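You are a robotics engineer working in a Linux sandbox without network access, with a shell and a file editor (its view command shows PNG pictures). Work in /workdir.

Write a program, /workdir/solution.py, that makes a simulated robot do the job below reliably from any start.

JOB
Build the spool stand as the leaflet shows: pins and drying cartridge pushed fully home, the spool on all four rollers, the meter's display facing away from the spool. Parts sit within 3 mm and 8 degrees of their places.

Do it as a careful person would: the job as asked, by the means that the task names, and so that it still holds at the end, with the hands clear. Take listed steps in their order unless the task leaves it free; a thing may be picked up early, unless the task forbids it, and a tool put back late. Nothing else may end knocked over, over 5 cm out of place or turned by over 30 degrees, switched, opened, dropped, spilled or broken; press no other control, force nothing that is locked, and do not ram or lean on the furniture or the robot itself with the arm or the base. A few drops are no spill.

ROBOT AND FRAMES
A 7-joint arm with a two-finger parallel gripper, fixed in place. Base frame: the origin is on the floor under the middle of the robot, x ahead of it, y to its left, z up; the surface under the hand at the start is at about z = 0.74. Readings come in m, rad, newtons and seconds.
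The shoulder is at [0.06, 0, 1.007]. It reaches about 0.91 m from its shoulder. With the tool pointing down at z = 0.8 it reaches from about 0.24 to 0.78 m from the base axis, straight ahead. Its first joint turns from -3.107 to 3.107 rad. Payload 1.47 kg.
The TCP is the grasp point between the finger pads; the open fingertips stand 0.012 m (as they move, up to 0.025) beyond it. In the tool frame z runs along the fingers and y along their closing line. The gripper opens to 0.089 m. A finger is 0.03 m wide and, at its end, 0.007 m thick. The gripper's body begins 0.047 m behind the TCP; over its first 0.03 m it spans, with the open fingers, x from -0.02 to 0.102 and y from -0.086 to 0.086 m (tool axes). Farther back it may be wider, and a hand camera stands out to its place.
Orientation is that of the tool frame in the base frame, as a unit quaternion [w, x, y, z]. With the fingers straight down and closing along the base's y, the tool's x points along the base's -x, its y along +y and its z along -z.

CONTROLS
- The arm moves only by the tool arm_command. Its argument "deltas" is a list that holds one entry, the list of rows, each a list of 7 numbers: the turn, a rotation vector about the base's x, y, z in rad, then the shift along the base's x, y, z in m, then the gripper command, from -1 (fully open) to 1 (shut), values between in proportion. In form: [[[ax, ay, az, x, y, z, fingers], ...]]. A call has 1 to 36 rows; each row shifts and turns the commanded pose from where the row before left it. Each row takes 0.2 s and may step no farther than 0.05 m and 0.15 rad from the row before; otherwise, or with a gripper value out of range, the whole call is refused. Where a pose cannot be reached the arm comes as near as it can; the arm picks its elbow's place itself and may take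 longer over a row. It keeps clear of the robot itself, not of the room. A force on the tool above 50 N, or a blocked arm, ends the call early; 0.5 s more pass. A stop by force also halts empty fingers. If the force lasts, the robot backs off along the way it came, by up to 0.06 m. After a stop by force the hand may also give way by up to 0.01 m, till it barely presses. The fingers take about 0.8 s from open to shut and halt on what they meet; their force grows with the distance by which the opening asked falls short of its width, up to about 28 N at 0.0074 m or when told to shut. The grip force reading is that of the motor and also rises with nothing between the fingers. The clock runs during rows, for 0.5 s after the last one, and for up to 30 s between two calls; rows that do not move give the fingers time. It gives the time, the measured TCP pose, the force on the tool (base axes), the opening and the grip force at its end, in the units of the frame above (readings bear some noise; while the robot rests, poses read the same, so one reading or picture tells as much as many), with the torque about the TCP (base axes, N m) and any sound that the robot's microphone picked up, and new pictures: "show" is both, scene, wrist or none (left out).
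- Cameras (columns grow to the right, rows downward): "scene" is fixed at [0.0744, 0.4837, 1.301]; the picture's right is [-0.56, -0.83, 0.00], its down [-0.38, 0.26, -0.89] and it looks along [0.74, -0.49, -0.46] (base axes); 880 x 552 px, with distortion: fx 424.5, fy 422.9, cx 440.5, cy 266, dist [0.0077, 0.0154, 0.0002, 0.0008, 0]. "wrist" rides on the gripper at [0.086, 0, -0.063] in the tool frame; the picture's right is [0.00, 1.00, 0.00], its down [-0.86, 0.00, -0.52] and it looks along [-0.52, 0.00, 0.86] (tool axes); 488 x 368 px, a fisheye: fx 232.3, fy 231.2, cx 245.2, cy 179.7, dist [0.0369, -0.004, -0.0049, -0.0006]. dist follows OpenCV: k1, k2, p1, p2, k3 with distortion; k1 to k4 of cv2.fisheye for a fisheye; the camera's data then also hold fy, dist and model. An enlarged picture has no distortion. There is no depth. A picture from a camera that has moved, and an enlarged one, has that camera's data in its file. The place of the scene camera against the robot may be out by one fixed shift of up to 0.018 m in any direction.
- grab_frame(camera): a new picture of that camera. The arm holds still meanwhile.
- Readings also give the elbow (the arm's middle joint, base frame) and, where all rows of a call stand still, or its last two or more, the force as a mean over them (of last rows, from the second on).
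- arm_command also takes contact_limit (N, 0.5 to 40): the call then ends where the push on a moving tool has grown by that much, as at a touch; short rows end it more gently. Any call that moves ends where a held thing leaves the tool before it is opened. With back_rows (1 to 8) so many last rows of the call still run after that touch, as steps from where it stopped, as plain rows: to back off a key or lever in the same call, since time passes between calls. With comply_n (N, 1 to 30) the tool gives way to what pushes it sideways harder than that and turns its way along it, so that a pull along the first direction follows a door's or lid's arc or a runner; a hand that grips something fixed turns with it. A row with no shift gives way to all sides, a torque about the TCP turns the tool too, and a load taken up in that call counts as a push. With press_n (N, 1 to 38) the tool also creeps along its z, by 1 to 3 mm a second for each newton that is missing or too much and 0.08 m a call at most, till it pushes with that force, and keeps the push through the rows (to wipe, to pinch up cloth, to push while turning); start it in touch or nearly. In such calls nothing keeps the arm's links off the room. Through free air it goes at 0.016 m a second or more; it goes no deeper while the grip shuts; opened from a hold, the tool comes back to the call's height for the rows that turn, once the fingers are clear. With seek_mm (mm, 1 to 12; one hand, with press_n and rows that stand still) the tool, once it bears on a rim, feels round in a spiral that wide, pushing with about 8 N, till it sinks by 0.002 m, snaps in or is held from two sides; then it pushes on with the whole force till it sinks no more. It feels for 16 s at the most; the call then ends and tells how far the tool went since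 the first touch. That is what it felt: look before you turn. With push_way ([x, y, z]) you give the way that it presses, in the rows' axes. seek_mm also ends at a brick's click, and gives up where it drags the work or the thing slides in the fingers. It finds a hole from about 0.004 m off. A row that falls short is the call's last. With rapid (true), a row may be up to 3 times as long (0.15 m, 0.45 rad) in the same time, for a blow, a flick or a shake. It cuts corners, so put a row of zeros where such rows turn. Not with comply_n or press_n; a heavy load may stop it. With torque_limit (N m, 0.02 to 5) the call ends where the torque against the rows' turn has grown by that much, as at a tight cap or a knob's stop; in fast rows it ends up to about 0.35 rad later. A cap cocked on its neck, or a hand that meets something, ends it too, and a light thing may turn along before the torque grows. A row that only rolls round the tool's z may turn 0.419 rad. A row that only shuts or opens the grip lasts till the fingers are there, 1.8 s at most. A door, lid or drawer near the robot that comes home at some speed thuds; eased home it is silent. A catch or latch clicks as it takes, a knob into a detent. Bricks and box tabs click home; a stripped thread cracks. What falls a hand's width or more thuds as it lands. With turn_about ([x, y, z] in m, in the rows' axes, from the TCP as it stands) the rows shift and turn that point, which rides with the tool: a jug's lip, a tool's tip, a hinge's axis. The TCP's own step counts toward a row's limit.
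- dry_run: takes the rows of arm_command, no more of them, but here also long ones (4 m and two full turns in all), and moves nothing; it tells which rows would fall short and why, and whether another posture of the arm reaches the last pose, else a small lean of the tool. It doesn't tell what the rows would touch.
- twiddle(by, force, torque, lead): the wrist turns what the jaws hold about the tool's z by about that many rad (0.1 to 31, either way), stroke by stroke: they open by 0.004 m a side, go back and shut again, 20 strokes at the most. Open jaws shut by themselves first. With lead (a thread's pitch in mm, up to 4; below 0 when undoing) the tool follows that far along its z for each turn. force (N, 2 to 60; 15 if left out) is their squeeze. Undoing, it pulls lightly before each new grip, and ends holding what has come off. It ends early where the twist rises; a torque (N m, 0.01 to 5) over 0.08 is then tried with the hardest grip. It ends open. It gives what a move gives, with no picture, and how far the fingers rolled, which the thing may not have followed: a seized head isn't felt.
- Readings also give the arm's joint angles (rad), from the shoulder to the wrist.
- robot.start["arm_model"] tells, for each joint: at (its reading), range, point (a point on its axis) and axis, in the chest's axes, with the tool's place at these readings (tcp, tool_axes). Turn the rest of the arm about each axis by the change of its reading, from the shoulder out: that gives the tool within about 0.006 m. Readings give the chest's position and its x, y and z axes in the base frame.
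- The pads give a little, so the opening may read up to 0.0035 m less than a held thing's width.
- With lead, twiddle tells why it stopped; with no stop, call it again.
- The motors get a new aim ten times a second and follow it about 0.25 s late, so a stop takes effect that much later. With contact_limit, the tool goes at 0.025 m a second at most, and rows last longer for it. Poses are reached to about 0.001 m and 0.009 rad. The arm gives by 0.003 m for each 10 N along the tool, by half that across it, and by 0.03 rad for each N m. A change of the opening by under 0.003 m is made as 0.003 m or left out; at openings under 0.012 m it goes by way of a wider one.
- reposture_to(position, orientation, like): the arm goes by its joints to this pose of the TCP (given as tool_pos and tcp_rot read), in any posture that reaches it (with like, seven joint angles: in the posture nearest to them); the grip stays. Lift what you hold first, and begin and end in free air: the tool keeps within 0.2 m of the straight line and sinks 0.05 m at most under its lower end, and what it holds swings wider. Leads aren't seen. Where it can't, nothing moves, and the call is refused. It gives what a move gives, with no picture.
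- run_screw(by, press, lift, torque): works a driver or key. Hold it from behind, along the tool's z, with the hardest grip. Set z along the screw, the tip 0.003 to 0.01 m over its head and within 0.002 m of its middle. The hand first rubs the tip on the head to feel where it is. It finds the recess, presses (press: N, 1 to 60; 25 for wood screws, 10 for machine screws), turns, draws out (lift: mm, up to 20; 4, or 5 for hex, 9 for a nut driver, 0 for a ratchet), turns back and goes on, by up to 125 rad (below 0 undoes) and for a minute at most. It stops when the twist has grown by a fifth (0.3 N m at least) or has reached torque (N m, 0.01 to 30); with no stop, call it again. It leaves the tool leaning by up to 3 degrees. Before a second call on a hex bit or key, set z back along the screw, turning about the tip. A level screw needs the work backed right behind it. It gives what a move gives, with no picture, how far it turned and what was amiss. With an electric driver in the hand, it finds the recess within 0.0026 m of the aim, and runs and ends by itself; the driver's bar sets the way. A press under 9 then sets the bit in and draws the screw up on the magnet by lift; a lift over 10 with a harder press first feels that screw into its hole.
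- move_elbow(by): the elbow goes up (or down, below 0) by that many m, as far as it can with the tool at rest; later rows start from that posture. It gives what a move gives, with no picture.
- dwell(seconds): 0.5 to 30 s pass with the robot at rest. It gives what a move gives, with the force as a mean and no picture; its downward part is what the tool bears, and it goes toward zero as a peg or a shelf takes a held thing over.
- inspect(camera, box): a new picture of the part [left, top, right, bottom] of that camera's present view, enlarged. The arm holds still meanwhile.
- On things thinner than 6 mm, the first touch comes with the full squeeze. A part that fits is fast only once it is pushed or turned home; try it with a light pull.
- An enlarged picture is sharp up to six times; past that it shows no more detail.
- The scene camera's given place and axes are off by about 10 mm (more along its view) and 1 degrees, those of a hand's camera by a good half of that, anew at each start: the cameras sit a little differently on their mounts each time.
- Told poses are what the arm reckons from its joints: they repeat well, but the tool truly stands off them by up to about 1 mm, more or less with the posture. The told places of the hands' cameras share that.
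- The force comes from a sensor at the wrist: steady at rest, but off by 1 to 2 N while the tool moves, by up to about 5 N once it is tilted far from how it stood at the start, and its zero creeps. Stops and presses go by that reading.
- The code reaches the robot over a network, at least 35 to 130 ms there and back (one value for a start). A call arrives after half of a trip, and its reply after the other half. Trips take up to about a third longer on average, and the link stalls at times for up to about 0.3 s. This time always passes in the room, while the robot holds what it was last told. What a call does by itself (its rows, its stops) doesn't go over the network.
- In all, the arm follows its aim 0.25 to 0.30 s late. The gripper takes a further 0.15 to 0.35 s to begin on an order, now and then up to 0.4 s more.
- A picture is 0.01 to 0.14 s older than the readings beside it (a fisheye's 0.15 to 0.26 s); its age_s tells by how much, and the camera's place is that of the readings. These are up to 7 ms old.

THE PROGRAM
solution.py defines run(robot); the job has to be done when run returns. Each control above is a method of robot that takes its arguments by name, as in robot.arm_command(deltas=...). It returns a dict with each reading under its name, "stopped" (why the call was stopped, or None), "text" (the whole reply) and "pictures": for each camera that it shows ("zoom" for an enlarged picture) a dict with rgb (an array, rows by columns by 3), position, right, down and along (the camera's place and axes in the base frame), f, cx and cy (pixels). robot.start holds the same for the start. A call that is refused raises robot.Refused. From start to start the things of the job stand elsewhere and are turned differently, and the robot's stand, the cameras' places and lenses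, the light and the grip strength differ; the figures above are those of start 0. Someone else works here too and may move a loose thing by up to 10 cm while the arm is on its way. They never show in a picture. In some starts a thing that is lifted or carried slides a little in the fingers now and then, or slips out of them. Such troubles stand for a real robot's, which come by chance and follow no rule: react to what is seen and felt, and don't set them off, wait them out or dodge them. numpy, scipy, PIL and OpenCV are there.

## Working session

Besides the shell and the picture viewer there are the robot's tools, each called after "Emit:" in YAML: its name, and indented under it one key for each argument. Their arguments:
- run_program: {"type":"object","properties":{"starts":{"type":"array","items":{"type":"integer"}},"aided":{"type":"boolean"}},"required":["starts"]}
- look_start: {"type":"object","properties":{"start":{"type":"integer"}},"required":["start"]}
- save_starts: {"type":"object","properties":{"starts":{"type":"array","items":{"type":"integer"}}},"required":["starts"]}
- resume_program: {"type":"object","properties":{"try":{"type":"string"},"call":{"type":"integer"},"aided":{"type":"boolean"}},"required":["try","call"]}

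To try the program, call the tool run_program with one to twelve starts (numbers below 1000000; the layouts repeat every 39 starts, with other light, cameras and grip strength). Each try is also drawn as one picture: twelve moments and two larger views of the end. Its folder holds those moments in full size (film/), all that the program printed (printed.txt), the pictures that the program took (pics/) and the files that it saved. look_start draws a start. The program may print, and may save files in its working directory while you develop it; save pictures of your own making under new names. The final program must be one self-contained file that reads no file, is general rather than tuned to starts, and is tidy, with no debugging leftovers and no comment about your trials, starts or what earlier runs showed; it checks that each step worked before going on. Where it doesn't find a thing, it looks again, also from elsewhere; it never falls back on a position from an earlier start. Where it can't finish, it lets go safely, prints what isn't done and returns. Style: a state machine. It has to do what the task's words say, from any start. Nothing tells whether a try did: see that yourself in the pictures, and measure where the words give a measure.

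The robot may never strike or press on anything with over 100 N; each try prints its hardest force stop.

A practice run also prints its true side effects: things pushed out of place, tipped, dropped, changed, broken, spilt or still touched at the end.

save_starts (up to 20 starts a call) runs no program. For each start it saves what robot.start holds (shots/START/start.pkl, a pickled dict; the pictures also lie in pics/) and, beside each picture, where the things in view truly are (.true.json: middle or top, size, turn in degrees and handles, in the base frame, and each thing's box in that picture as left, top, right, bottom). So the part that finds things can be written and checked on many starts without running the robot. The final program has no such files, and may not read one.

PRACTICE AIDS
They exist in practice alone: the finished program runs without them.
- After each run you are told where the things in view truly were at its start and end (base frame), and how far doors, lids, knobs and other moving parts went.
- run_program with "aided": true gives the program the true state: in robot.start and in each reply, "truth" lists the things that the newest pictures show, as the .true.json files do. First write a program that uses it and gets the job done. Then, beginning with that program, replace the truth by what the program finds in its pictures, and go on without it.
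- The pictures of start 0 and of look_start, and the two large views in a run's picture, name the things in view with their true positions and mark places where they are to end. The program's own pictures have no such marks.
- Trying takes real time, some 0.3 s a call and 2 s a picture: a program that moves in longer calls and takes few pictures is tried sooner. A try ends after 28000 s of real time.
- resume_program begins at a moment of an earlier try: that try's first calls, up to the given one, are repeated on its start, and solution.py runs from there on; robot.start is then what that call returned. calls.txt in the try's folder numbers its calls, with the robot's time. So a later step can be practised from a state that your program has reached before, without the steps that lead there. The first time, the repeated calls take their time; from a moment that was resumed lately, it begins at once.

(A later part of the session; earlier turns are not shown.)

Emit:
run_program:
  starts: [440,441,442,443,444,445,446,447,448,449,450,451]

```text
start 440: the program ran to its end; ended at 942 s after 442 calls; force stops 0; side effects: none; picture: runs/051_start440/film.png
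truly, at the start (base frame, m): roller stand base middle [0.352, 0.361, 0.766], turned 1.0 degrees; orange roller middle [0.145, 0.462, 0.764], turned 19.0 degrees; yellow axle pin middle [0.123, 0.528, 0.764], turned 108.0 degrees; orange roller middle [0.198, 0.48, 0.764], turned 19.0 degrees; yellow axle pin middle [0.176, 0.546, 0.764], turned 108.0 degrees; orange roller middle [0.46, 0.201, 0.764], turned 42.0 degrees; yellow axle pin middle [0.507, 0.15, 0.764], turned 132.0 degrees; orange roller middle [0.502, 0.239, 0.764], turned 42.0 degrees; yellow axle pin middle [0.548, 0.188, 0.764], turned 132.0 degrees; small red spool middle [0.422, 0.575, 0.828], turned -52.0 degrees; white drying cartridge middle [0.597, 0.321, 0.776], turned 159.0 degrees; green filament guide middle [0.74, 0.183, 0.782], turned -53.0 degrees; damp meter middle [0.61, 0.12, 0.756], turned -59.0 degrees; roller holder middle [0.159, 0.509, 0.751], turned -72.0 degrees; spool chock middle [0.422, 0.575, 0.756], turned -49.0 degrees
truly, at the end (base frame, m): roller stand base middle [0.348, 0.361, 0.766], turned 0.0 degrees; orange roller middle [0.327, 0.426, 0.783], turned 88.0 degrees; yellow axle pin middle [0.32, 0.426, 0.784], turned 91.0 degrees; orange roller middle [0.328, 0.345, 0.783], turned -88.0 degrees; yellow axle pin middle [0.321, 0.346, 0.784], turned -90.0 degrees; yellow axle pin middle [0.375, 0.426, 0.784], turned 90.0 degrees; orange roller middle [0.368, 0.426, 0.783], turned 91.0 degrees; yellow axle pin middle [0.375, 0.346, 0.784], turned 91.0 degrees; small red spool middle [0.347, 0.386, 0.855], turned 92.0 degrees; white drying cartridge middle [0.359, 0.386, 0.853], turned 91.0 degrees; green filament guide middle [0.319, 0.283, 0.789], turned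 0.0 degrees; damp meter middle [0.377, 0.284, 0.768], turned 1.0 degrees; roller holder middle [0.159, 0.51, 0.751], turned -72.0 degrees; spool chock middle [0.422, 0.575, 0.756], turned -49.0 degrees; roller holder middle [0.507, 0.19, 0.751], turned -48.0 degrees; cartridge rest middle [0.593, 0.322, 0.748], turned -21.0 degrees
The roller slipped out of the fingers.
Fitted: roller 1, 0.4 mm and 0.1 degrees off.
Fitted: roller 2, 0.4 mm and 0.2 degrees off.
Fitted: roller 3, 0.6 mm and 0.1 degrees off.
Fitted: roller 4, 0.2 mm and 0.2 degrees off.
Fitted: pin 1, 0.1 mm and 0.3 degrees off.
Fitted: pin 2, 0.0 mm and 0.2 degrees off.
Fitted: pin 3, 0.1 mm and 0.2 degrees off.
Fitted: pin 4, 0.1 mm and 0.2 degrees off.
Fitted: guide, 1.3 mm and 1.5 degrees off.
Fitted: meter, 0.7 mm and 0.8 degrees off.
Fitted: spool, 0.8 mm and 0.4 degrees off.
Fitted: cartridge, 0.0 mm and 0.0 degrees off.
The spool stand is built.

start 441: the program ran to its end; ended at 890 s after 420 calls; force stops 0; side effects: none; picture: runs/051_start441/film.png
truly, at the start (base frame, m): roller stand base middle [0.431, -0.011, 0.766], turned 122.0 degrees; orange roller middle [0.331, 0.225, 0.764], turned -28.0 degrees; yellow axle pin middle [0.364, 0.285, 0.764], turned 61.0 degrees; orange roller middle [0.38, 0.198, 0.764], turned -28.0 degrees; yellow axle pin middle [0.414, 0.258, 0.764], turned 61.0 degrees; orange roller middle [0.416, -0.191, 0.764], turned 0.0 degrees; yellow axle pin middle [0.417, -0.26, 0.764], turned 90.0 degrees; orange roller middle [0.472, -0.191, 0.764], turned 0.0 degrees; yellow axle pin middle [0.473, -0.26, 0.764], turned 90.0 degrees; small red spool middle [0.557, 0.191, 0.828], turned -114.0 degrees; white drying cartridge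 middle [0.602, -0.104, 0.776], turned 74.0 degrees; green filament guide middle [0.477, -0.355, 0.782], turned -76.0 degrees; damp meter middle [0.548, -0.311, 0.756], turned 132.0 degrees; spool chock middle [0.557, 0.191, 0.756], turned -111.0 degrees; cartridge rest middle [0.603, -0.1, 0.748], turned -106.0 degrees; roller holder middle [0.375, 0.246, 0.751], turned -119.0 degrees
truly, at the end (base frame, m): roller stand base middle [0.431, -0.014, 0.766], turned 124.0 degrees; orange roller middle [0.366, -0.033, 0.783], turned -146.0 degrees; orange roller middle [0.433, 0.012, 0.783], turned 34.0 degrees; yellow axle pin middle [0.429, 0.017, 0.784], turned -146.0 degrees; yellow axle pin middle [0.362, -0.027, 0.784], turned -146.0 degrees; small red spool middle [0.411, -0.028, 0.855], turned 28.0 degrees; white drying cartridge middle [0.405, -0.019, 0.854], turned 34.0 degrees; green filament guide middle [0.512, 0.004, 0.789], turned -56.0 degrees; damp meter middle [0.48, 0.052, 0.768], turned 124.0 degrees; roller holder middle [0.375, 0.247, 0.751], turned -118.0 degrees; spool chock middle [0.557, 0.191, 0.756], turned -111.0 degrees; cartridge rest middle [0.603, -0.1, 0.748], turned -106.0 degrees; roller holder middle [0.444, -0.231, 0.751], turned -90.0 degrees
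Fitted: roller 1, 0.3 mm and 0.3 degrees off.
Fitted: roller 2, 0.4 mm and 0.2 degrees off.
Fitted: roller 3, 0.3 mm and 0.3 degrees off.
Fitted: roller 4, 0.5 mm and 0.2 degrees off.
Fitted: pin 1, 0.0 mm and 0.2 degrees off.
Fitted: pin 2, 0.1 mm and 0.2 degrees off.
Fitted: pin 3, 0.1 mm and 0.4 degrees off.
Fitted: pin 4, 0.2 mm and 0.3 degrees off.
Fitted: guide, 0.6 mm and 0.1 degrees off.
Fitted: meter, 0.9 mm and 0.6 degrees off.
Fitted: spool, 1.0 mm and 0.1 degrees off.
Fitted: cartridge, 0.8 mm and 0.0 degrees off.
The spool stand is built.

start 442: the program ran to its end; ended at 1318 s after 529 calls; force stops 0; side effects: none; picture: runs/051_start442/film.png
truly, at the start (base frame, m): roller stand base middle [0.508, 0.4, 0.766], turned -54.0 degrees; orange roller middle [0.263, 0.402, 0.764], turned 44.0 degrees; yellow axle pin middle [0.215, 0.452, 0.764], turned 134.0 degrees; orange roller middle [0.303, 0.441, 0.764], turned 44.0 degrees; yellow axle pin middle [0.256, 0.491, 0.764], turned 134.0 degrees; orange roller middle [0.453, 0.149, 0.764], turned 51.0 degrees; yellow axle pin middle [0.506, 0.105, 0.764], turned 141.0 degrees; orange roller middle [0.488, 0.192, 0.764], turned 51.0 degrees; yellow axle pin middle [0.541, 0.149, 0.764], turned 141.0 degrees; small red spool middle [0.413, 0.535, 0.828], turned -85.0 degrees; white drying cartridge middle [0.688, 0.308, 0.776], turned 124.0 degrees; green filament guide middle [0.77, 0.153, 0.782], turned -21.0 degrees; damp meter middle [0.689, 0.014, 0.756], turned 134.0 degrees; roller holder middle [0.255, 0.451, 0.751], turned -46.0 degrees; spool chock middle [0.413, 0.535, 0.756], turned -82.0 degrees; roller holder middle [0.501, 0.145, 0.751], turned -39.0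 degrees
truly, at the end (base frame, m): roller stand base middle [0.503, 0.374, 0.766], turned -54.0 degrees; orange roller middle [0.544, 0.428, 0.783], turned -144.0 degrees; yellow axle pin middle [0.54, 0.434, 0.784], turned 36.0 degrees; orange roller middle [0.567, 0.396, 0.783], turned -144.0 degrees; yellow axle pin middle [0.475, 0.387, 0.784], turned -144.0 degrees; orange roller middle [0.503, 0.348, 0.783], turned 36.0 degrees; yellow axle pin middle [0.571, 0.39, 0.784], turned -145.0 degrees; orange roller middle [0.479, 0.382, 0.783], turned 36.0 degrees; yellow axle pin middle [0.507, 0.343, 0.784], turned 36.0 degrees; small red spool middle [0.413, 0.535, 0.828], turned -85.0 degrees; white drying cartridge middle [0.688, 0.308, 0.776], turned 124.0 degrees; green filament guide middle [0.34, 0.31, 0.746], turned -180.0 degrees; damp meter middle [0.689, 0.014, 0.756], turned 134.0 degrees; roller holder middle [0.255, 0.451, 0.751], turned -46.0 degrees; spool chock middle [0.413, 0.535, 0.756], turned -82.0 degrees; roller holder middle [0.501, 0.145, 0.751], turned -39.0 degrees
Fitted: roller 1, 0.2 mm and 0.2 degrees off.
Fitted: roller 2, 0.6 mm and 0.0 degrees off.
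Fitted: roller 3, 0.2 mm and 0.1 degrees off.
Fitted: roller 4, 0.3 mm and 0.2 degrees off.
Fitted: pin 1, 0.1 mm and 0.3 degrees off.
Fitted: pin 2, 0.1 mm and 0.1 degrees off.
Fitted: pin 3, 0.1 mm and 0.3 degrees off.
Fitted: pin 4, 0.0 mm and 0.1 degrees off.
The guide slipped out of the fingers.
Not done: guide, meter, spool, cartridge.

start 443: the program ran to its end; ended at 830 s after 401 calls; force stops 0; side effects: none; picture: runs/051_start443/film.png
truly, at the start (base frame, m): roller stand base middle [0.387, 0.561, 0.766], turned 140.0 degrees; orange roller middle [0.136, 0.61, 0.764], turned 47.0 degrees; yellow axle pin middle [0.085, 0.657, 0.764], turned 137.0 degrees; orange roller middle [0.174, 0.651, 0.764], turned 47.0 degrees; yellow axle pin middle [0.123, 0.698, 0.764], turned 137.0 degrees; orange roller middle [0.365, 0.334, 0.764], turned 49.0 degrees; yellow axle pin middle [0.418, 0.289, 0.764], turned 140.0 degrees; orange roller middle [0.402, 0.377, 0.764], turned 49.0 degrees; yellow axle pin middle [0.454, 0.332, 0.764], turned 140.0 degrees; small red spool middle [0.229, 0.765, 0.828], turned -51.0 degrees; white drying cartridge middle [0.573, 0.516, 0.776], turned 138.0 degrees; green filament guide middle [0.634, 0.372, 0.782], turned -27.0 degrees; damp meter middle [0.517, 0.364, 0.756], turned 45.0 degrees; roller holder middle [0.125, 0.658, 0.751], turned -43.0 degrees; spool chock middle [0.229, 0.765, 0.756], turned -48.0 degrees; roller holder middle [0.414, 0.33, 0.751], turned -40.0 degrees
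truly, at the end (base frame, m): roller stand base middle [0.37, 0.539, 0.766], turned 139.0 degrees; orange roller middle [0.343, 0.476, 0.783], turned 50.0 degrees; yellow axle pin middle [0.359, 0.568, 0.784], turned 50.0 degrees; orange roller middle [0.312, 0.503, 0.783], turned -125.0 degrees; yellow axle pin middle [0.307, 0.507, 0.784], turned 50.0 degrees; orange roller middle [0.364, 0.564, 0.783], turned -131.0 degrees; yellow axle pin middle [0.348, 0.472, 0.784], turned 50.0 degrees; orange roller middle [0.395, 0.538, 0.783], turned 49.0 degrees; yellow axle pin middle [0.401, 0.532, 0.784], turned 50.0 degrees; small red spool middle [0.354, 0.52, 0.855], turned -130.0 degrees; white drying cartridge middle [0.345, 0.528, 0.854], turned 51.0 degrees; green filament guide middle [0.443, 0.578, 0.789], turned -40.0 degrees; damp meter middle [0.399, 0.616, 0.768], turned 139.0 degrees; roller holder middle [0.125, 0.657, 0.751], turned -43.0 degrees; spool chock middle [0.229, 0.765, 0.756], turned -48.0 degrees; roller holder middle [0.414, 0.33, 0.751], turned -40.0 degrees
Fitted: roller 1, 0.1 mm and 0.1 degrees off.
Fitted: roller 2, 0.3 mm and 0.2 degrees off.
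Fitted: roller 3, 0.5 mm and 0.0 degrees off.
Fitted: roller 4, 0.3 mm and 0.1 degrees off.
Fitted: pin 1, 0.0 mm and 0.1 degrees off.
Fitted: pin 2, 0.1 mm and 0.2 degrees off.
Fitted: pin 3, 0.0 mm and 0.2 degrees off.
Fitted: pin 4, 0.1 mm and 0.2 degrees off.
Fitted: guide, 0.2 mm and 0.4 degrees off.
Fitted: meter, 0.9 mm and 0.6 degrees off.
Fitted: spool, 0.8 mm and 0.4 degrees off.
Fitted: cartridge, 0.2 mm and 0.1 degrees off.
The spool stand is built.

start 444: the program ran to its end; ended at 761 s after 387 calls; force stops 0; side effects: none; picture: runs/051_start444/film.png
truly, at the start (base frame, m): roller stand base middle [0.328, 0.465, 0.766], turned 176.0 degrees; orange roller middle [0.083, 0.454, 0.764], turned 42.0 degrees; yellow axle pin middle [0.038, 0.506, 0.764], turned 132.0 degrees; orange roller middle [0.125, 0.491, 0.764], turned 42.0 degrees; yellow axle pin middle [0.079, 0.543, 0.764], turned 132.0 degrees; orange roller middle [0.385, 0.287, 0.764], turned 46.0 degrees; yellow axle pin middle [0.435, 0.239, 0.764], turned 136.0 degrees; orange roller middle [0.424, 0.328, 0.764], turned 46.0 degrees; yellow axle pin middle [0.474, 0.28, 0.764], turned 136.0 degrees; small red spool middle [0.199, 0.68, 0.828], turned -38.0 degrees; white drying cartridge middle [0.545, 0.374, 0.776], turned 122.0 degrees; green filament guide middle [0.666, 0.269, 0.782], turned -47.0 degrees; damp meter middle [0.48, 0.113, 0.756], turned -25.0 degrees; roller holder middle [0.078, 0.503, 0.751], turned -48.0 degrees; spool chock middle [0.199, 0.68, 0.756], turned -35.0 degrees
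truly, at the end (base frame, m): roller stand base middle [0.322, 0.461, 0.766], turned 174.0 degrees; orange roller middle [0.295, 0.399, 0.783], turned -96.0 degrees; yellow axle pin middle [0.288, 0.399, 0.784], turned 84.0 degrees; orange roller middle [0.304, 0.479, 0.783], turned 84.0 degrees; yellow axle pin middle [0.297, 0.479, 0.784], turned -97.0 degrees; orange roller middle [0.336, 0.394, 0.783], turned -103.0 degrees; yellow axle pin middle [0.343, 0.394, 0.784], turned 84.0 degrees; orange roller middle [0.344, 0.474, 0.783], turned -96.0 degrees; yellow axle pin middle [0.351, 0.473, 0.784], turned -96.0 degrees; small red spool middle [0.32, 0.436, 0.855], turned -96.0 degrees; white drying cartridge middle [0.309, 0.438, 0.853], turned -96.0 degrees; green filament guide middle [0.36, 0.535, 0.789], turned -6.0 degrees; damp meter middle [0.303, 0.541, 0.768], turned 173.0 degrees; roller holder middle [0.078, 0.503, 0.751], turned -48.0 degrees; spool chock middle [0.199, 0.68, 0.756], turned -35.0 degrees; roller holder middle [0.433, 0.28, 0.751], turned -44.0 degrees
Fitted: roller 1, 0.2 mm and 0.2 degrees off.
Fitted: roller 2, 0.2 mm and 0.1 degrees off.
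Fitted: roller 3, 0.5 mm and 0.3 degrees off.
Fitted: roller 4, 0.6 mm and 0.1 degrees off.
Fitted: pin 1, 0.1 mm and 0.1 degrees off.
Fitted: pin 2, 0.0 mm and 0.2 degrees off.
Fitted: pin 3, 0.0 mm and 0.1 degrees off.
Fitted: pin 4, 0.1 mm and 0.2 degrees off.
Fitted: guide, 0.4 mm and 0.2 degrees off.
Fitted: meter, 1.2 mm and 0.6 degrees off.
Fitted: spool, 0.4 mm and 0.4 degrees off.
Fitted: cartridge, 0.1 mm and 0.1 degrees off.
The spool stand is built.

start 445: the program ran to its end; ended at 800 s after 399 calls; force stops 0; side effects: none; picture: runs/051_start445/film.png
truly, at the start (base frame, m): roller stand base middle [0.335, 0.401, 0.766], turned -31.0 degrees; orange roller middle [0.128, 0.526, 0.764], turned 37.0 degrees; yellow axle pin middle [0.087, 0.581, 0.764], turned 126.0 degrees; orange roller middle [0.173, 0.559, 0.764], turned 37.0 degrees; yellow axle pin middle [0.132, 0.615, 0.764], turned 126.0 degrees; orange roller middle [0.449, 0.28, 0.764], turned 22.0 degrees; yellow axle pin middle [0.475, 0.216, 0.764], turned 112.0 degrees; orange roller middle [0.5, 0.301, 0.764], turned 22.0 degrees; yellow axle pin middle [0.527, 0.237, 0.764], turned 112.0 degrees; small red spool middle [0.378, 0.627, 0.828], turned -45.0 degrees; white drying cartridge middle [0.578, 0.464, 0.776], turned 128.0 degrees; green filament guide middle [0.72, 0.312, 0.782], turned -22.0 degrees; damp meter middle [0.556, 0.125, 0.756], turned -169.0 degrees; roller holder middle [0.126, 0.575, 0.751], turned -54.0 degrees
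truly, at the end (base frame, m): roller stand base middle [0.334, 0.402, 0.766], turned -31.0 degrees; orange roller middle [0.385, 0.448, 0.783], turned -121.0 degrees; yellow axle pin middle [0.344, 0.472, 0.784], turned 60.0 degrees; orange roller middle [0.349, 0.469, 0.783], turned -120.0 degrees; yellow axle pin middle [0.303, 0.403, 0.784], turned -121.0 degrees; orange roller middle [0.309, 0.399, 0.783], turned -121.0 degrees; yellow axle pin middle [0.35, 0.375, 0.784], turned -121.0 degrees; yellow axle pin middle [0.391, 0.445, 0.784], turned -121.0 degrees; small red spool middle [0.346, 0.424, 0.855], turned -120.0 degrees; white drying cartridge middle [0.356, 0.419, 0.855], turned -120.0 degrees; green filament guide middle [0.269, 0.351, 0.789], turned -31.0 degrees; damp meter middle [0.319, 0.322, 0.768], turned -30.0 degrees; roller holder middle [0.126, 0.574, 0.751], turned -53.0 degrees; spool chock middle [0.378, 0.627, 0.756], turned -42.0 degrees; roller holder middle [0.49, 0.254, 0.751], turned -67.0 degrees; cartridge rest middle [0.575, 0.467, 0.748], turned -52.0 degrees
Fitted: roller 1, 0.1 mm and 0.4 degrees off.
Fitted: roller 2, 0.5 mm and 0.3 degrees off.
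Fitted: roller 3, 0.4 mm and 0.2 degrees off.
The roller slipped out of the fingers.
Fitted: roller 4, 0.2 mm and 1.1 degrees off.
Fitted: pin 1, 0.1 mm and 0.2 degrees off.
Fitted: pin 2, 0.0 mm and 0.1 degrees off.
Fitted: pin 3, 0.1 mm and 0.2 degrees off.
Fitted: pin 4, 0.0 mm and 0.2 degrees off.
Fitted: guide, 0.6 mm and 0.5 degrees off.
Fitted: meter, 0.8 mm and 0.6 degrees off.
Fitted: spool, 1.0 mm and 0.5 degrees off.
Fitted: cartridge, 0.4 mm and 0.3 degrees off.
The spool stand is built.

start 446: the program ran to its end; ended at 758 s after 386 calls; force stops 0; side effects: none; picture: runs/051_start446/film.png
truly, at the start (base frame, m): roller stand base middle [0.4, 0.485, 0.766], turned -64.0 degrees; orange roller middle [0.146, 0.559, 0.764], turned 39.0 degrees; yellow axle pin middle [0.102, 0.612, 0.764], turned 129.0 degrees; orange roller middle [0.189, 0.594, 0.764], turned 39.0 degrees; yellow axle pin middle [0.146, 0.648, 0.764], turned 129.0 degrees; orange roller middle [0.427, 0.309, 0.764], turned 51.0 degrees; yellow axle pin middle [0.481, 0.266, 0.764], turned 141.0 degrees; orange roller middle [0.462, 0.353, 0.764], turned 51.0 degrees; yellow axle pin middle [0.516, 0.309, 0.764], turned 141.0 degrees; small red spool middle [0.351, 0.718, 0.828], turned -34.0 degrees; white drying cartridge middle [0.593, 0.419, 0.776], turned 124.0 degrees; green filament guide middle [0.663, 0.246, 0.782], turned -57.0 degrees; damp meter middle [0.664, 0.354, 0.756], turned 56.0 degrees; roller holder middle [0.476, 0.306, 0.751], turned -39.0 degrees; cartridge rest middle [0.591, 0.422, 0.748], turned -56.0 degrees; guide holder middle [0.638, 0.23, 0.746], turned -57.0 degrees
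truly, at the end (base frame, m): roller stand base middle [0.4, 0.484, 0.766], turned -64.0 degrees; orange roller middle [0.468, 0.495, 0.783], turned 27.0 degrees; yellow axle pin middle [0.471, 0.488, 0.784], turned -153.0 degrees; orange roller middle [0.449, 0.532, 0.783], turned -154.0 degrees; yellow axle pin middle [0.446, 0.537, 0.784], turned 26.0 degrees; orange roller middle [0.395, 0.459, 0.783], turned -154.0 degrees; yellow axle pin middle [0.399, 0.453, 0.784], turned -157.0 degrees; orange roller middle [0.377, 0.496, 0.783], turned -78.0 degrees; yellow axle pin middle [0.375, 0.501, 0.784], turned 26.0 degrees; small red spool middle [0.423, 0.495, 0.855], turned -153.0 degrees; white drying cartridge middle [0.428, 0.484, 0.854], turned -162.0 degrees; green filament guide middle [0.318, 0.477, 0.789], turned 116.0 degrees; damp meter middle [0.344, 0.424, 0.768], turned -64.0 degrees; spool chock middle [0.351, 0.718, 0.756], turned -31.0 degrees; cartridge rest middle [0.591, 0.422, 0.748], turned -56.0 degrees; roller holder middle [0.142, 0.607, 0.751], turned -51.0 degrees
Fitted: roller 1, 0.1 mm and 0.4 degrees off.
Fitted: roller 2, 0.3 mm and 0.1 degrees off.
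Fitted: roller 3, 0.5 mm and 0.4 degrees off.
Fitted: roller 4, 0.1 mm and 0.2 degrees off.
Fitted: pin 1, 0.1 mm and 0.2 degrees off.
Fitted: pin 2, 0.0 mm and 0.1 degrees off.
Fitted: pin 3, 0.1 mm and 0.3 degrees off.
Fitted: pin 4, 0.1 mm and 0.2 degrees off.
Fitted: guide, 0.3 mm and 0.5 degrees off.
Fitted: meter, 0.7 mm and 0.6 degrees off.
Fitted: spool, 0.8 mm and 0.2 degrees off.
Fitted: cartridge, 0.6 mm and 0.1 degrees off.
The spool stand is built.

start 447: the program ran to its end; ended at 693 s after 377 calls; force stops 0; side effects: none; picture: runs/051_start447/film.png
truly, at the start (base frame, m): roller stand base middle [0.303, 0.48, 0.766], turned 135.0 degrees; orange roller middle [0.047, 0.503, 0.764], turned 38.0 degrees; yellow axle pin middle [0.005, 0.557, 0.764], turned 127.0 degrees; orange roller middle [0.091, 0.537, 0.764], turned 38.0 degrees; yellow axle pin middle [0.049, 0.592, 0.764], turned 127.0 degrees; orange roller middle [0.344, 0.318, 0.764], turned 42.0 degrees; yellow axle pin middle [0.39, 0.267, 0.764], turned 132.0 degrees; orange roller middle [0.385, 0.356, 0.764], turned 42.0 degrees; yellow axle pin middle [0.432, 0.305, 0.764], turned 132.0 degrees; small red spool middle [0.228, 0.701, 0.828], turned -49.0 degrees; white drying cartridge middle [0.503, 0.431, 0.776], turned 130.0 degrees; green filament guide middle [0.549, 0.199, 0.782], turned -70.0 degrees; damp meter middle [0.228, 0.258, 0.756], turned 110.0 degrees; guide holder middle [0.521, 0.189, 0.746], turned -70.0 degrees; roller holder middle [0.391, 0.308, 0.751], turned -48.0 degrees; cartridge rest middle [0.5, 0.435, 0.748], turned -50.0 degrees
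truly, at the end (base frame, m): roller stand base middle [0.303, 0.48, 0.766], turned 135.0 degrees; orange roller middle [0.242, 0.449, 0.783], turned 41.0 degrees; yellow axle pin middle [0.237, 0.454, 0.784], turned 46.0 degrees; orange roller middle [0.299, 0.505, 0.783], turned 45.0 degrees; yellow axle pin middle [0.294, 0.51, 0.784], turned 45.0 degrees; small red spool middle [0.286, 0.462, 0.855], turned -136.0 degrees; white drying cartridge middle [0.278, 0.47, 0.854], turned 163.0 degrees; green filament guide middle [0.378, 0.514, 0.789], turned -45.0 degrees; damp meter middle [0.337, 0.555, 0.768], turned 135.0 degrees; spool chock middle [0.228, 0.701, 0.756], turned -47.0 degrees; roller holder middle [0.045, 0.552, 0.751], turned -53.0 degrees; cartridge rest middle [0.5, 0.435, 0.748], turned -50.0 degrees; leaflet middle [0.58, 0.652, 0.873], turned -56.0 degrees; roller holder middle [0.392, 0.308, 0.751], turned -48.0 degrees
Fitted: roller 1, 0.3 mm and 0.1 degrees off.
Fitted: roller 2, 0.1 mm and 0.1 degrees off.
Fitted: roller 3, 0.1 mm and 0.1 degrees off.
Fitted: roller 4, 0.3 mm and 0.1 degrees off.
Fitted: pin 1, 0.0 mm and 0.1 degrees off.
Fitted: pin 2, 0.0 mm and 0.3 degrees off.
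Fitted: pin 3, 0.1 mm and 0.2 degrees off.
Fitted: pin 4, 0.1 mm and 0.2 degrees off.
Fitted: guide, 0.3 mm and 1.2 degrees off.
Fitted: meter, 1.1 mm and 0.7 degrees off.
Fitted: spool, 0.3 mm and 0.2 degrees off.
Fitted: cartridge, 0.4 mm and 0.2 degrees off.
The spool stand is built.

start 448: the program ran to its end; ended at 774 s after 404 calls; force stops 0; side effects: none; picture: runs/051_start448/film.png
truly, at the start (base frame, m): roller stand base middle [0.5, 0.422, 0.766], turned -82.0 degrees; orange roller middle [0.297, 0.442, 0.764], turned 54.0 degrees; yellow axle pin middle [0.241, 0.483, 0.764], turned 143.0 degrees; orange roller middle [0.33, 0.487, 0.764], turned 54.0 degrees; yellow axle pin middle [0.275, 0.528, 0.764], turned 143.0 degrees; orange roller middle [0.503, 0.151, 0.764], turned 51.0 degrees; yellow axle pin middle [0.557, 0.108, 0.764], turned 142.0 degrees; orange roller middle [0.538, 0.195, 0.764], turned 51.0 degrees; yellow axle pin middle [0.592, 0.152, 0.764], turned 142.0 degrees; small red spool middle [0.387, 0.624, 0.828], turned -32.0 degrees; white drying cartridge middle [0.616, 0.293, 0.776], turned 129.0 degrees; green filament guide middle [0.746, 0.134, 0.782], turned -49.0 degrees; damp meter middle [0.761, 0.298, 0.756], turned -36.0 degrees; roller holder middle [0.552, 0.148, 0.751], turned -38.0 degrees; cartridge rest middle [0.613, 0.297, 0.748], turned -51.0 degrees; roller holder middle [0.281, 0.488, 0.751], turned -37.0 degrees
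truly, at the end (base frame, m): roller stand base middle [0.499, 0.423, 0.766], turned -82.0 degrees; orange roller middle [0.481, 0.441, 0.783], turned 141.0 degrees; yellow axle pin middle [0.488, 0.394, 0.784], turned -172.0 degrees; orange roller middle [0.566, 0.412, 0.783], turned 9.0 degrees; yellow axle pin middle [0.48, 0.448, 0.784], turned 8.0 degrees; orange roller middle [0.561, 0.453, 0.783], turned 9.0 degrees; yellow axle pin middle [0.567, 0.406, 0.784], turned 8.0 degrees; orange roller middle [0.487, 0.401, 0.783], turned 8.0 degrees; yellow axle pin middle [0.56, 0.459, 0.784], turned 8.0 degrees; small red spool middle [0.524, 0.426, 0.855], turned -171.0 degrees; white drying cartridge middle [0.526, 0.415, 0.856], turned -168.0 degrees; green filament guide middle [0.419, 0.442, 0.789], turned 98.0 degrees; damp meter middle [0.426, 0.385, 0.768], turned -82.0 degrees; leaflet middle [0.674, 0.63, 0.873], turned -43.0 degrees; spool chock middle [0.387, 0.624, 0.756], turned -30.0 degrees; roller holder middle [0.281, 0.489, 0.751], turned -37.0 degrees
Fitted: roller 1, 0.2 mm and 0.2 degrees off.
Fitted: roller 2, 0.4 mm and 0.1 degrees off.
Fitted: roller 3, 0.2 mm and 0.0 degrees off.
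Fitted: roller 4, 0.3 mm and 0.3 degrees off.
Fitted: pin 1, 0.0 mm and 0.2 degrees off.
Fitted: pin 2, 0.1 mm and 0.1 degrees off.
Fitted: pin 3, 0.1 mm and 0.2 degrees off.
Fitted: pin 4, 0.1 mm and 0.2 degrees off.
Fitted: guide, 0.1 mm and 0.3 degrees off.
Fitted: meter, 2.4 mm and 0.5 degrees off.
Fitted: spool, 0.6 mm and 0.4 degrees off.
Fitted: cartridge, 1.1 mm and 0.4 degrees off.
The spool stand is built.

start 449: the program ran to its end; ended at 804 s after 389 calls; force stops 0; side effects: none; picture: runs/051_start449/film.png
truly, at the start (base frame, m): roller stand base middle [0.54, 0.076, 0.766], turned -53.0 degrees; orange roller middle [0.372, 0.326, 0.764], turned -9.0 degrees; yellow axle pin middle [0.383, 0.394, 0.764], turned 80.0 degrees; orange roller middle [0.427, 0.316, 0.764], turned -9.0 degrees; yellow axle pin middle [0.439, 0.384, 0.764], turned 80.0 degrees; orange roller middle [0.372, -0.086, 0.764], turned 4.0 degrees; yellow axle pin middle [0.377, -0.155, 0.764], turned 94.0 degrees; orange roller middle [0.428, -0.082, 0.764], turned 4.0 degrees; yellow axle pin middle [0.433, -0.151, 0.764], turned 94.0 degrees; small red spool middle [0.6, 0.269, 0.828], turned -73.0 degrees; white drying cartridge middle [0.571, -0.122, 0.776], turned 86.0 degrees; green filament guide middle [0.56, -0.299, 0.782], turned -119.0 degrees; damp meter middle [0.32, -0.232, 0.756], turned 20.0 degrees; roller holder middle [0.403, -0.124, 0.751], turned -86.0 degrees; guide holder middle [0.534, -0.285, 0.746], turned -119.0 degrees; cartridge rest middle [0.571, -0.117, 0.748], turned -94.0 degrees
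truly, at the end (base frame, m): roller stand base middle [0.545, 0.076, 0.766], turned -54.0 degrees; orange roller middle [0.61, 0.099, 0.783], turned 39.0 degrees; yellow axle pin middle [0.614, 0.093, 0.784], turned 36.0 degrees; orange roller middle [0.586, 0.131, 0.783], turned 36.0 degrees; yellow axle pin middle [0.582, 0.137, 0.784], turned 37.0 degrees; orange roller middle [0.545, 0.051, 0.783], turned -144.0 degrees; yellow axle pin middle [0.549, 0.046, 0.784], turned 36.0 degrees; orange roller middle [0.521, 0.084, 0.783], turned -134.0 degrees; yellow axle pin middle [0.517, 0.089, 0.784], turned 36.0 degrees; small red spool middle [0.565, 0.091, 0.855], turned 36.0 degrees; white drying cartridge middle [0.572, 0.082, 0.853], turned 36.0 degrees; green filament guide middle [0.466, 0.055, 0.789], turned -53.0 degrees; damp meter middle [0.5, 0.009, 0.768], turned -53.0 degrees; spool chock middle [0.6, 0.269, 0.756], turned -70.0 degrees; roller holder middle [0.407, 0.36, 0.751], turned -100.0 degrees; cartridge rest middle [0.571, -0.117, 0.748], turned -94.0 degrees
Fitted: roller 1, 0.2 mm and 0.2 degrees off.
Fitted: roller 2, 0.5 mm and 0.2 degrees off.
Fitted: roller 3, 0.5 mm and 0.1 degrees off.
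Fitted: roller 4, 0.3 mm and 0.4 degrees off.
Fitted: pin 1, 0.0 mm and 0.1 degrees off.
Fitted: pin 2, 0.1 mm and 0.1 degrees off.
Fitted: pin 3, 0.0 mm and 0.1 degrees off.
Fitted: pin 4, 0.0 mm and 0.1 degrees off.
Fitted: guide, 0.6 mm and 1.2 degrees off.
Fitted: meter, 1.1 mm and 0.4 degrees off.
Fitted: spool, 0.6 mm and 0.3 degrees off.
Fitted: cartridge, 0.7 mm and 2.7 degrees off.
The spool stand is built.

start 450: the program ran to its end; ended at 783 s after 397 calls; force stops 0; side effects: none; picture: runs/051_start450/film.png
truly, at the start (base frame, m): roller stand base middle [0.37, 0.461, 0.766], turned -50.0 degrees; orange roller middle [0.192, 0.489, 0.764], turned 34.0 degrees; yellow axle pin middle [0.154, 0.546, 0.764], turned 124.0 degrees; orange roller middle [0.239, 0.52, 0.764], turned 34.0 degrees; yellow axle pin middle [0.2, 0.577, 0.764], turned 124.0 degrees; orange roller middle [0.371, 0.234, 0.764], turned 33.0 degrees; yellow axle pin middle [0.409, 0.176, 0.764], turned 123.0 degrees; orange roller middle [0.418, 0.265, 0.764], turned 33.0 degrees; yellow axle pin middle [0.456, 0.207, 0.764], turned 123.0 degrees; small red spool middle [0.327, 0.644, 0.828], turned -18.0 degrees; white drying cartridge middle [0.575, 0.357, 0.776], turned 103.0 degrees; green filament guide middle [0.661, 0.218, 0.782], turned -54.0 degrees; damp meter middle [0.536, 0.091, 0.756], turned 11.0 degrees; roller holder middle [0.417, 0.216, 0.751], turned -57.0 degrees; cartridge rest middle [0.574, 0.361, 0.748], turned -77.0 degrees; roller holder middle [0.193, 0.538, 0.751], turned -56.0 degrees
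truly, at the end (base frame, m): roller stand base middle [0.353, 0.439, 0.766], turned -51.0 degrees; orange roller middle [0.328, 0.446, 0.783], turned -141.0 degrees; yellow axle pin middle [0.387, 0.501, 0.784], turned -142.0 degrees; orange roller middle [0.391, 0.496, 0.783], turned 39.0 degrees; yellow axle pin middle [0.324, 0.45, 0.784], turned -142.0 degrees; yellow axle pin middle [0.421, 0.458, 0.784], turned 39.0 degrees; yellow axle pin middle [0.358, 0.408, 0.784], turned 39.0 degrees; small red spool middle [0.372, 0.454, 0.855], turned -142.0 degrees; white drying cartridge middle [0.38, 0.445, 0.855], turned -149.0 degrees; green filament guide middle [0.274, 0.414, 0.789], turned 128.0 degrees; damp meter middle [0.31, 0.369, 0.768], turned -51.0 degrees; spool chock middle [0.327, 0.644, 0.756], turned -15.0 degrees; roller holder middle [0.193, 0.538, 0.751], turned -56.0 degrees; cartridge rest middle [0.574, 0.362, 0.748], turned -77.0 degrees; leaflet middle [0.68, 0.558, 0.873], turned -51.0 degrees; roller holder middle [0.417, 0.216, 0.751], turned -57.0 degrees
Fitted: roller 1, 0.5 mm and 0.2 degrees off.
Fitted: roller 2, 0.5 mm and 0.1 degrees off.
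Fitted: roller 3, 0.3 mm and 0.1 degrees off.
Fitted: roller 4, 0.4 mm and 0.0 degrees off.
Fitted: pin 1, 0.1 mm and 0.3 degrees off.
Fitted: pin 2, 0.0 mm and 0.0 degrees off.
Fitted: pin 3, 0.1 mm and 0.3 degrees off.
Fitted: pin 4, 0.2 mm and 0.2 degrees off.
Fitted: guide, 0.7 mm and 0.8 degrees off.
Fitted: meter, 1.1 mm and 0.4 degrees off.
Fitted: spool, 1.3 mm and 0.4 degrees off.
Fitted: cartridge, 0.4 mm and 0.2 degrees off.
The spool stand is built.

start 451: the program ran to its end; ended at 1221 s after 540 calls; force stops 0; side effects: none; picture: runs/051_start451/film.png
truly, at the start (base frame, m): roller stand base middle [0.437, 0.509, 0.766], turned 79.0 degrees; orange roller middle [0.168, 0.514, 0.764], turned 36.0 degrees; yellow axle pin middle [0.128, 0.57, 0.764], turned 125.0 degrees; orange roller middle [0.214, 0.546, 0.764], turned 36.0 degrees; yellow axle pin middle [0.174, 0.602, 0.764], turned 125.0 degrees; orange roller middle [0.459, 0.257, 0.764], turned 43.0 degrees; yellow axle pin middle [0.506, 0.207, 0.764], turned 133.0 degrees; orange roller middle [0.5, 0.296, 0.764], turned 43.0 degrees; yellow axle pin middle [0.547, 0.245, 0.764], turned 133.0 degrees; small red spool middle [0.328, 0.729, 0.828], turned -25.0 degrees; white drying cartridge middle [0.601, 0.329, 0.776], turned 131.0 degrees; green filament guide middle [0.708, 0.304, 0.782], turned -10.0 degrees; damp meter middle [0.667, 0.301, 0.756], turned -80.0 degrees; roller holder middle [0.507, 0.247, 0.751], turned -47.0 degrees; cartridge rest middle [0.598, 0.332, 0.748], turned -49.0 degrees; guide holder middle [0.703, 0.275, 0.746], turned -10.0 degrees
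truly, at the end (base frame, m): roller stand base middle [0.436, 0.507, 0.766], turned 82.0 degrees; orange roller middle [0.369, 0.496, 0.783], turned 157.0 degrees; yellow axle pin middle [0.376, 0.543, 0.784], turned 172.0 degrees; orange roller middle [0.375, 0.537, 0.783], turned -9.0 degrees; yellow axle pin middle [0.368, 0.489, 0.784], turned -7.0 degrees; orange roller middle [0.448, 0.484, 0.783], turned -8.0 degrees; yellow axle pin middle [0.447, 0.478, 0.784], turned -8.0 degrees; small red spool middle [0.411, 0.509, 0.855], turned 171.0 degrees; white drying cartridge middle [0.413, 0.521, 0.855], turned -8.0 degrees; green filament guide middle [0.508, 0.466, 0.789], turned 82.0 degrees; roller holder middle [0.168, 0.563, 0.751], turned -55.0 degrees; roller holder middle [0.507, 0.248, 0.751], turned -46.0 degrees; cartridge rest middle [0.598, 0.332, 0.748], turned -49.0 degrees; spool chock middle [0.328, 0.729, 0.756], turned -23.0 degrees
Fitted: roller 1, 0.4 mm and 0.3 degrees off.
Fitted: roller 2, 0.4 mm and 0.3 degrees off.
Fitted: roller 3, 0.3 mm and 0.2 degrees off.
The roller slipped out of the fingers.
Fitted: roller 4, 0.6 mm and 0.4 degrees off.
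Fitted: pin 1, 0.0 mm and 0.1 degrees off.
Fitted: pin 2, 0.0 mm and 0.0 degrees off.
Fitted: pin 3, 0.1 mm and 0.1 degrees off.
Fitted: pin 4, 0.0 mm and 0.1 degrees off.
Fitted: guide, 0.8 mm and 0.4 degrees off.
Fitted: meter, 1.0 mm and 0.4 degrees off.
Fitted: spool, 0.6 mm and 0.1 degrees off.
Fitted: cartridge, 0.5 mm and 0.4 degrees off.
The spool stand is built.
```

```bash
cd /workdir && md5sum solution.py; ls runs/051_start451/pics | tail -30 | tr '\n' ' '; echo; ls runs/051_start451/film; tail -150 runs/051_start442/calls.txt | cut -c1-150 | awk '{print}' | head -150
```

```text
b140b88630d50d62b31922872780e08a  solution.py
533_wrist.json 533_wrist.png 538_wrist.json 538_wrist.png 542_wrist.json 542_wrist.png 547_zoom.json 547_zoom.png 548_zoom.json 548_zoom.png 550_zoom.json 550_zoom.png 553_zoom.json 553_zoom.png 555_zoom.json 555_zoom.png 557_zoom.json 557_zoom.png 559_zoom.json 559_zoom.png 562_zoom.json 562_zoom.png 579_zoom.json 579_zoom.png 581_zoom.json 581_zoom.png 583_zoom.json 583_zoom.png 587_zoom.json 587_zoom.png 
00_0s.png
01_30s.png
02_95s.png
03_133s.png
04_188s.png
05_238s.png
06_333s.png
07_468s.png
08_608s.png
09_754s.png
10_1054s.png
11_1221s.png
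380 843.4 s grab_frame
381 845.9 s arm_command
382 846.0 s grab_frame
383 848.5 s arm_command
384 848.6 s grab_frame
385 853.7 s arm_command
386 860.8 s arm_command
387 860.8 s inspect
388 872.1 s arm_command
389 872.2 s inspect
390 894.8 s arm_command
391 896.4 s move_elbow
392 897.5 s arm_command
393 897.5 s grab_frame
394 900.1 s arm_command
395 900.1 s grab_frame
396 902.9 s arm_command
397 903.0 s grab_frame
398 905.5 s arm_command
399 905.5 s grab_frame
400 907.5 s arm_command
401 907.5 s grab_frame
402 909.9 s arm_command
403 910.0 s grab_frame
404 912.3 s arm_command
405 913.5 s move_elbow
406 914.5 s arm_command
407 914.6 s grab_frame
408 916.9 s arm_command
409 917.0 s grab_frame
410 923.1 s arm_command
411 930.9 s arm_command
412 931.0 s inspect
413 942.5 s arm_command
414 942.6 s inspect
415 965.9 s arm_command
416 967.3 s move_elbow
417 968.3 s arm_command
418 968.4 s grab_frame
419 970.8 s arm_command
420 970.9 s grab_frame
421 973.4 s arm_command
422 973.5 s grab_frame
423 976.0 s arm_command
424 976.1 s grab_frame
425 978.6 s arm_command
426 978.7 s grab_frame
427 980.6 s arm_command
428 980.7 s grab_frame
429 983.0 s arm_command
430 983.1 s grab_frame
431 985.4 s arm_command
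432 985.5 s grab_frame
433 987.8 s arm_command
434 989.0 s move_elbow
435 990.0 s arm_command
436 990.1 s grab_frame
437 992.2 s arm_command
438 992.3 s grab_frame
439 999.0 s arm_command
440 1006.8 s arm_command
441 1006.9 s inspect
442 1017.9 s arm_command
443 1018.0 s inspect
444 1041.5 s arm_command
445 1042.6 s move_elbow
446 1043.7 s arm_command
447 1043.8 s grab_frame
448 1046.3 s arm_command
449 1046.4 s grab_frame
450 1048.9 s arm_command
451 1049.0 s grab_frame
452 1053.7 s arm_command
453 1060.7 s arm_command
454 1060.8 s inspect
455 1071.8 s arm_command
456 1071.9 s inspect
457 1093.9 s arm_command
458 1095.5 s move_elbow
459 1096.5 s arm_command
460 1096.6 s grab_frame
461 1099.2 s arm_command
462 1099.2 s grab_frame
463 1101.7 s arm_command
464 1101.8 s grab_frame
465 1104.3 s arm_command
466 1104.4 s grab_frame
467 1106.3 s arm_command
468 1106.4 s grab_frame
469 1108.7 s arm_command
470 1108.8 s grab_frame
471 1111.1 s arm_command
472 1111.2 s grab_frame
473 1113.5 s arm_command
474 1114.6 s move_elbow
475 1115.7 s arm_command
476 1115.8 s grab_frame
477 1121.5 s arm_command
478 1129.3 s arm_command
479 1129.4 s inspect
480 1140.3 s arm_command
481 1140.4 s inspect
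482 1162.4 s arm_command
483 1163.7 s move_elbow
484 1164.8 s arm_command
485 1164.9 s grab_frame
486 1167.2 s arm_command
487 1167.2 s grab_frame
488 1169.8 s arm_command
489 1169.8 s grab_frame
490 1172.3 s arm_command
491 1172.5 s grab_frame
492 1175.0 s arm_command
493 1175.0 s grab_frame
494 1176.9 s arm_command
495 1177.0 s grab_frame
496 1179.3 s arm_command
497 1179.4 s grab_frame
498 1181.7 s arm_command
499 1182.9 s move_elbow
500 1184.0 s arm_command
501 1184.1 s grab_frame
502 1186.4 s arm_command
503 1186.5 s grab_frame
504 1188.6 s arm_command
505 1189.7 s move_elbow
506 1190.8 s arm_command
507 1190.9 s grab_frame
508 1197.4 s arm_command
509 1205.2 s arm_command
510 1205.3 s inspect
511 1216.0 s arm_command
512 1216.1 s inspect
513 1237.0 s arm_command
514 1243.2 s arm_command
515 1248.7 s arm_command
516 1248.8 s inspect
517 1252.0 s arm_command
518 1253.5 s arm_command
519 1254.9 s arm_command
520 1255.0 s inspect
521 1288.9 s arm_command
522 1291.8 s arm_command
523 1293.4 s arm_command
524 1295.2 s arm_command
525 1298.7 s arm_command
526 1298.8 s inspect
527 1306.1 s arm_command
528 1306.2 s inspect
529 1318.1 s arm_command
```

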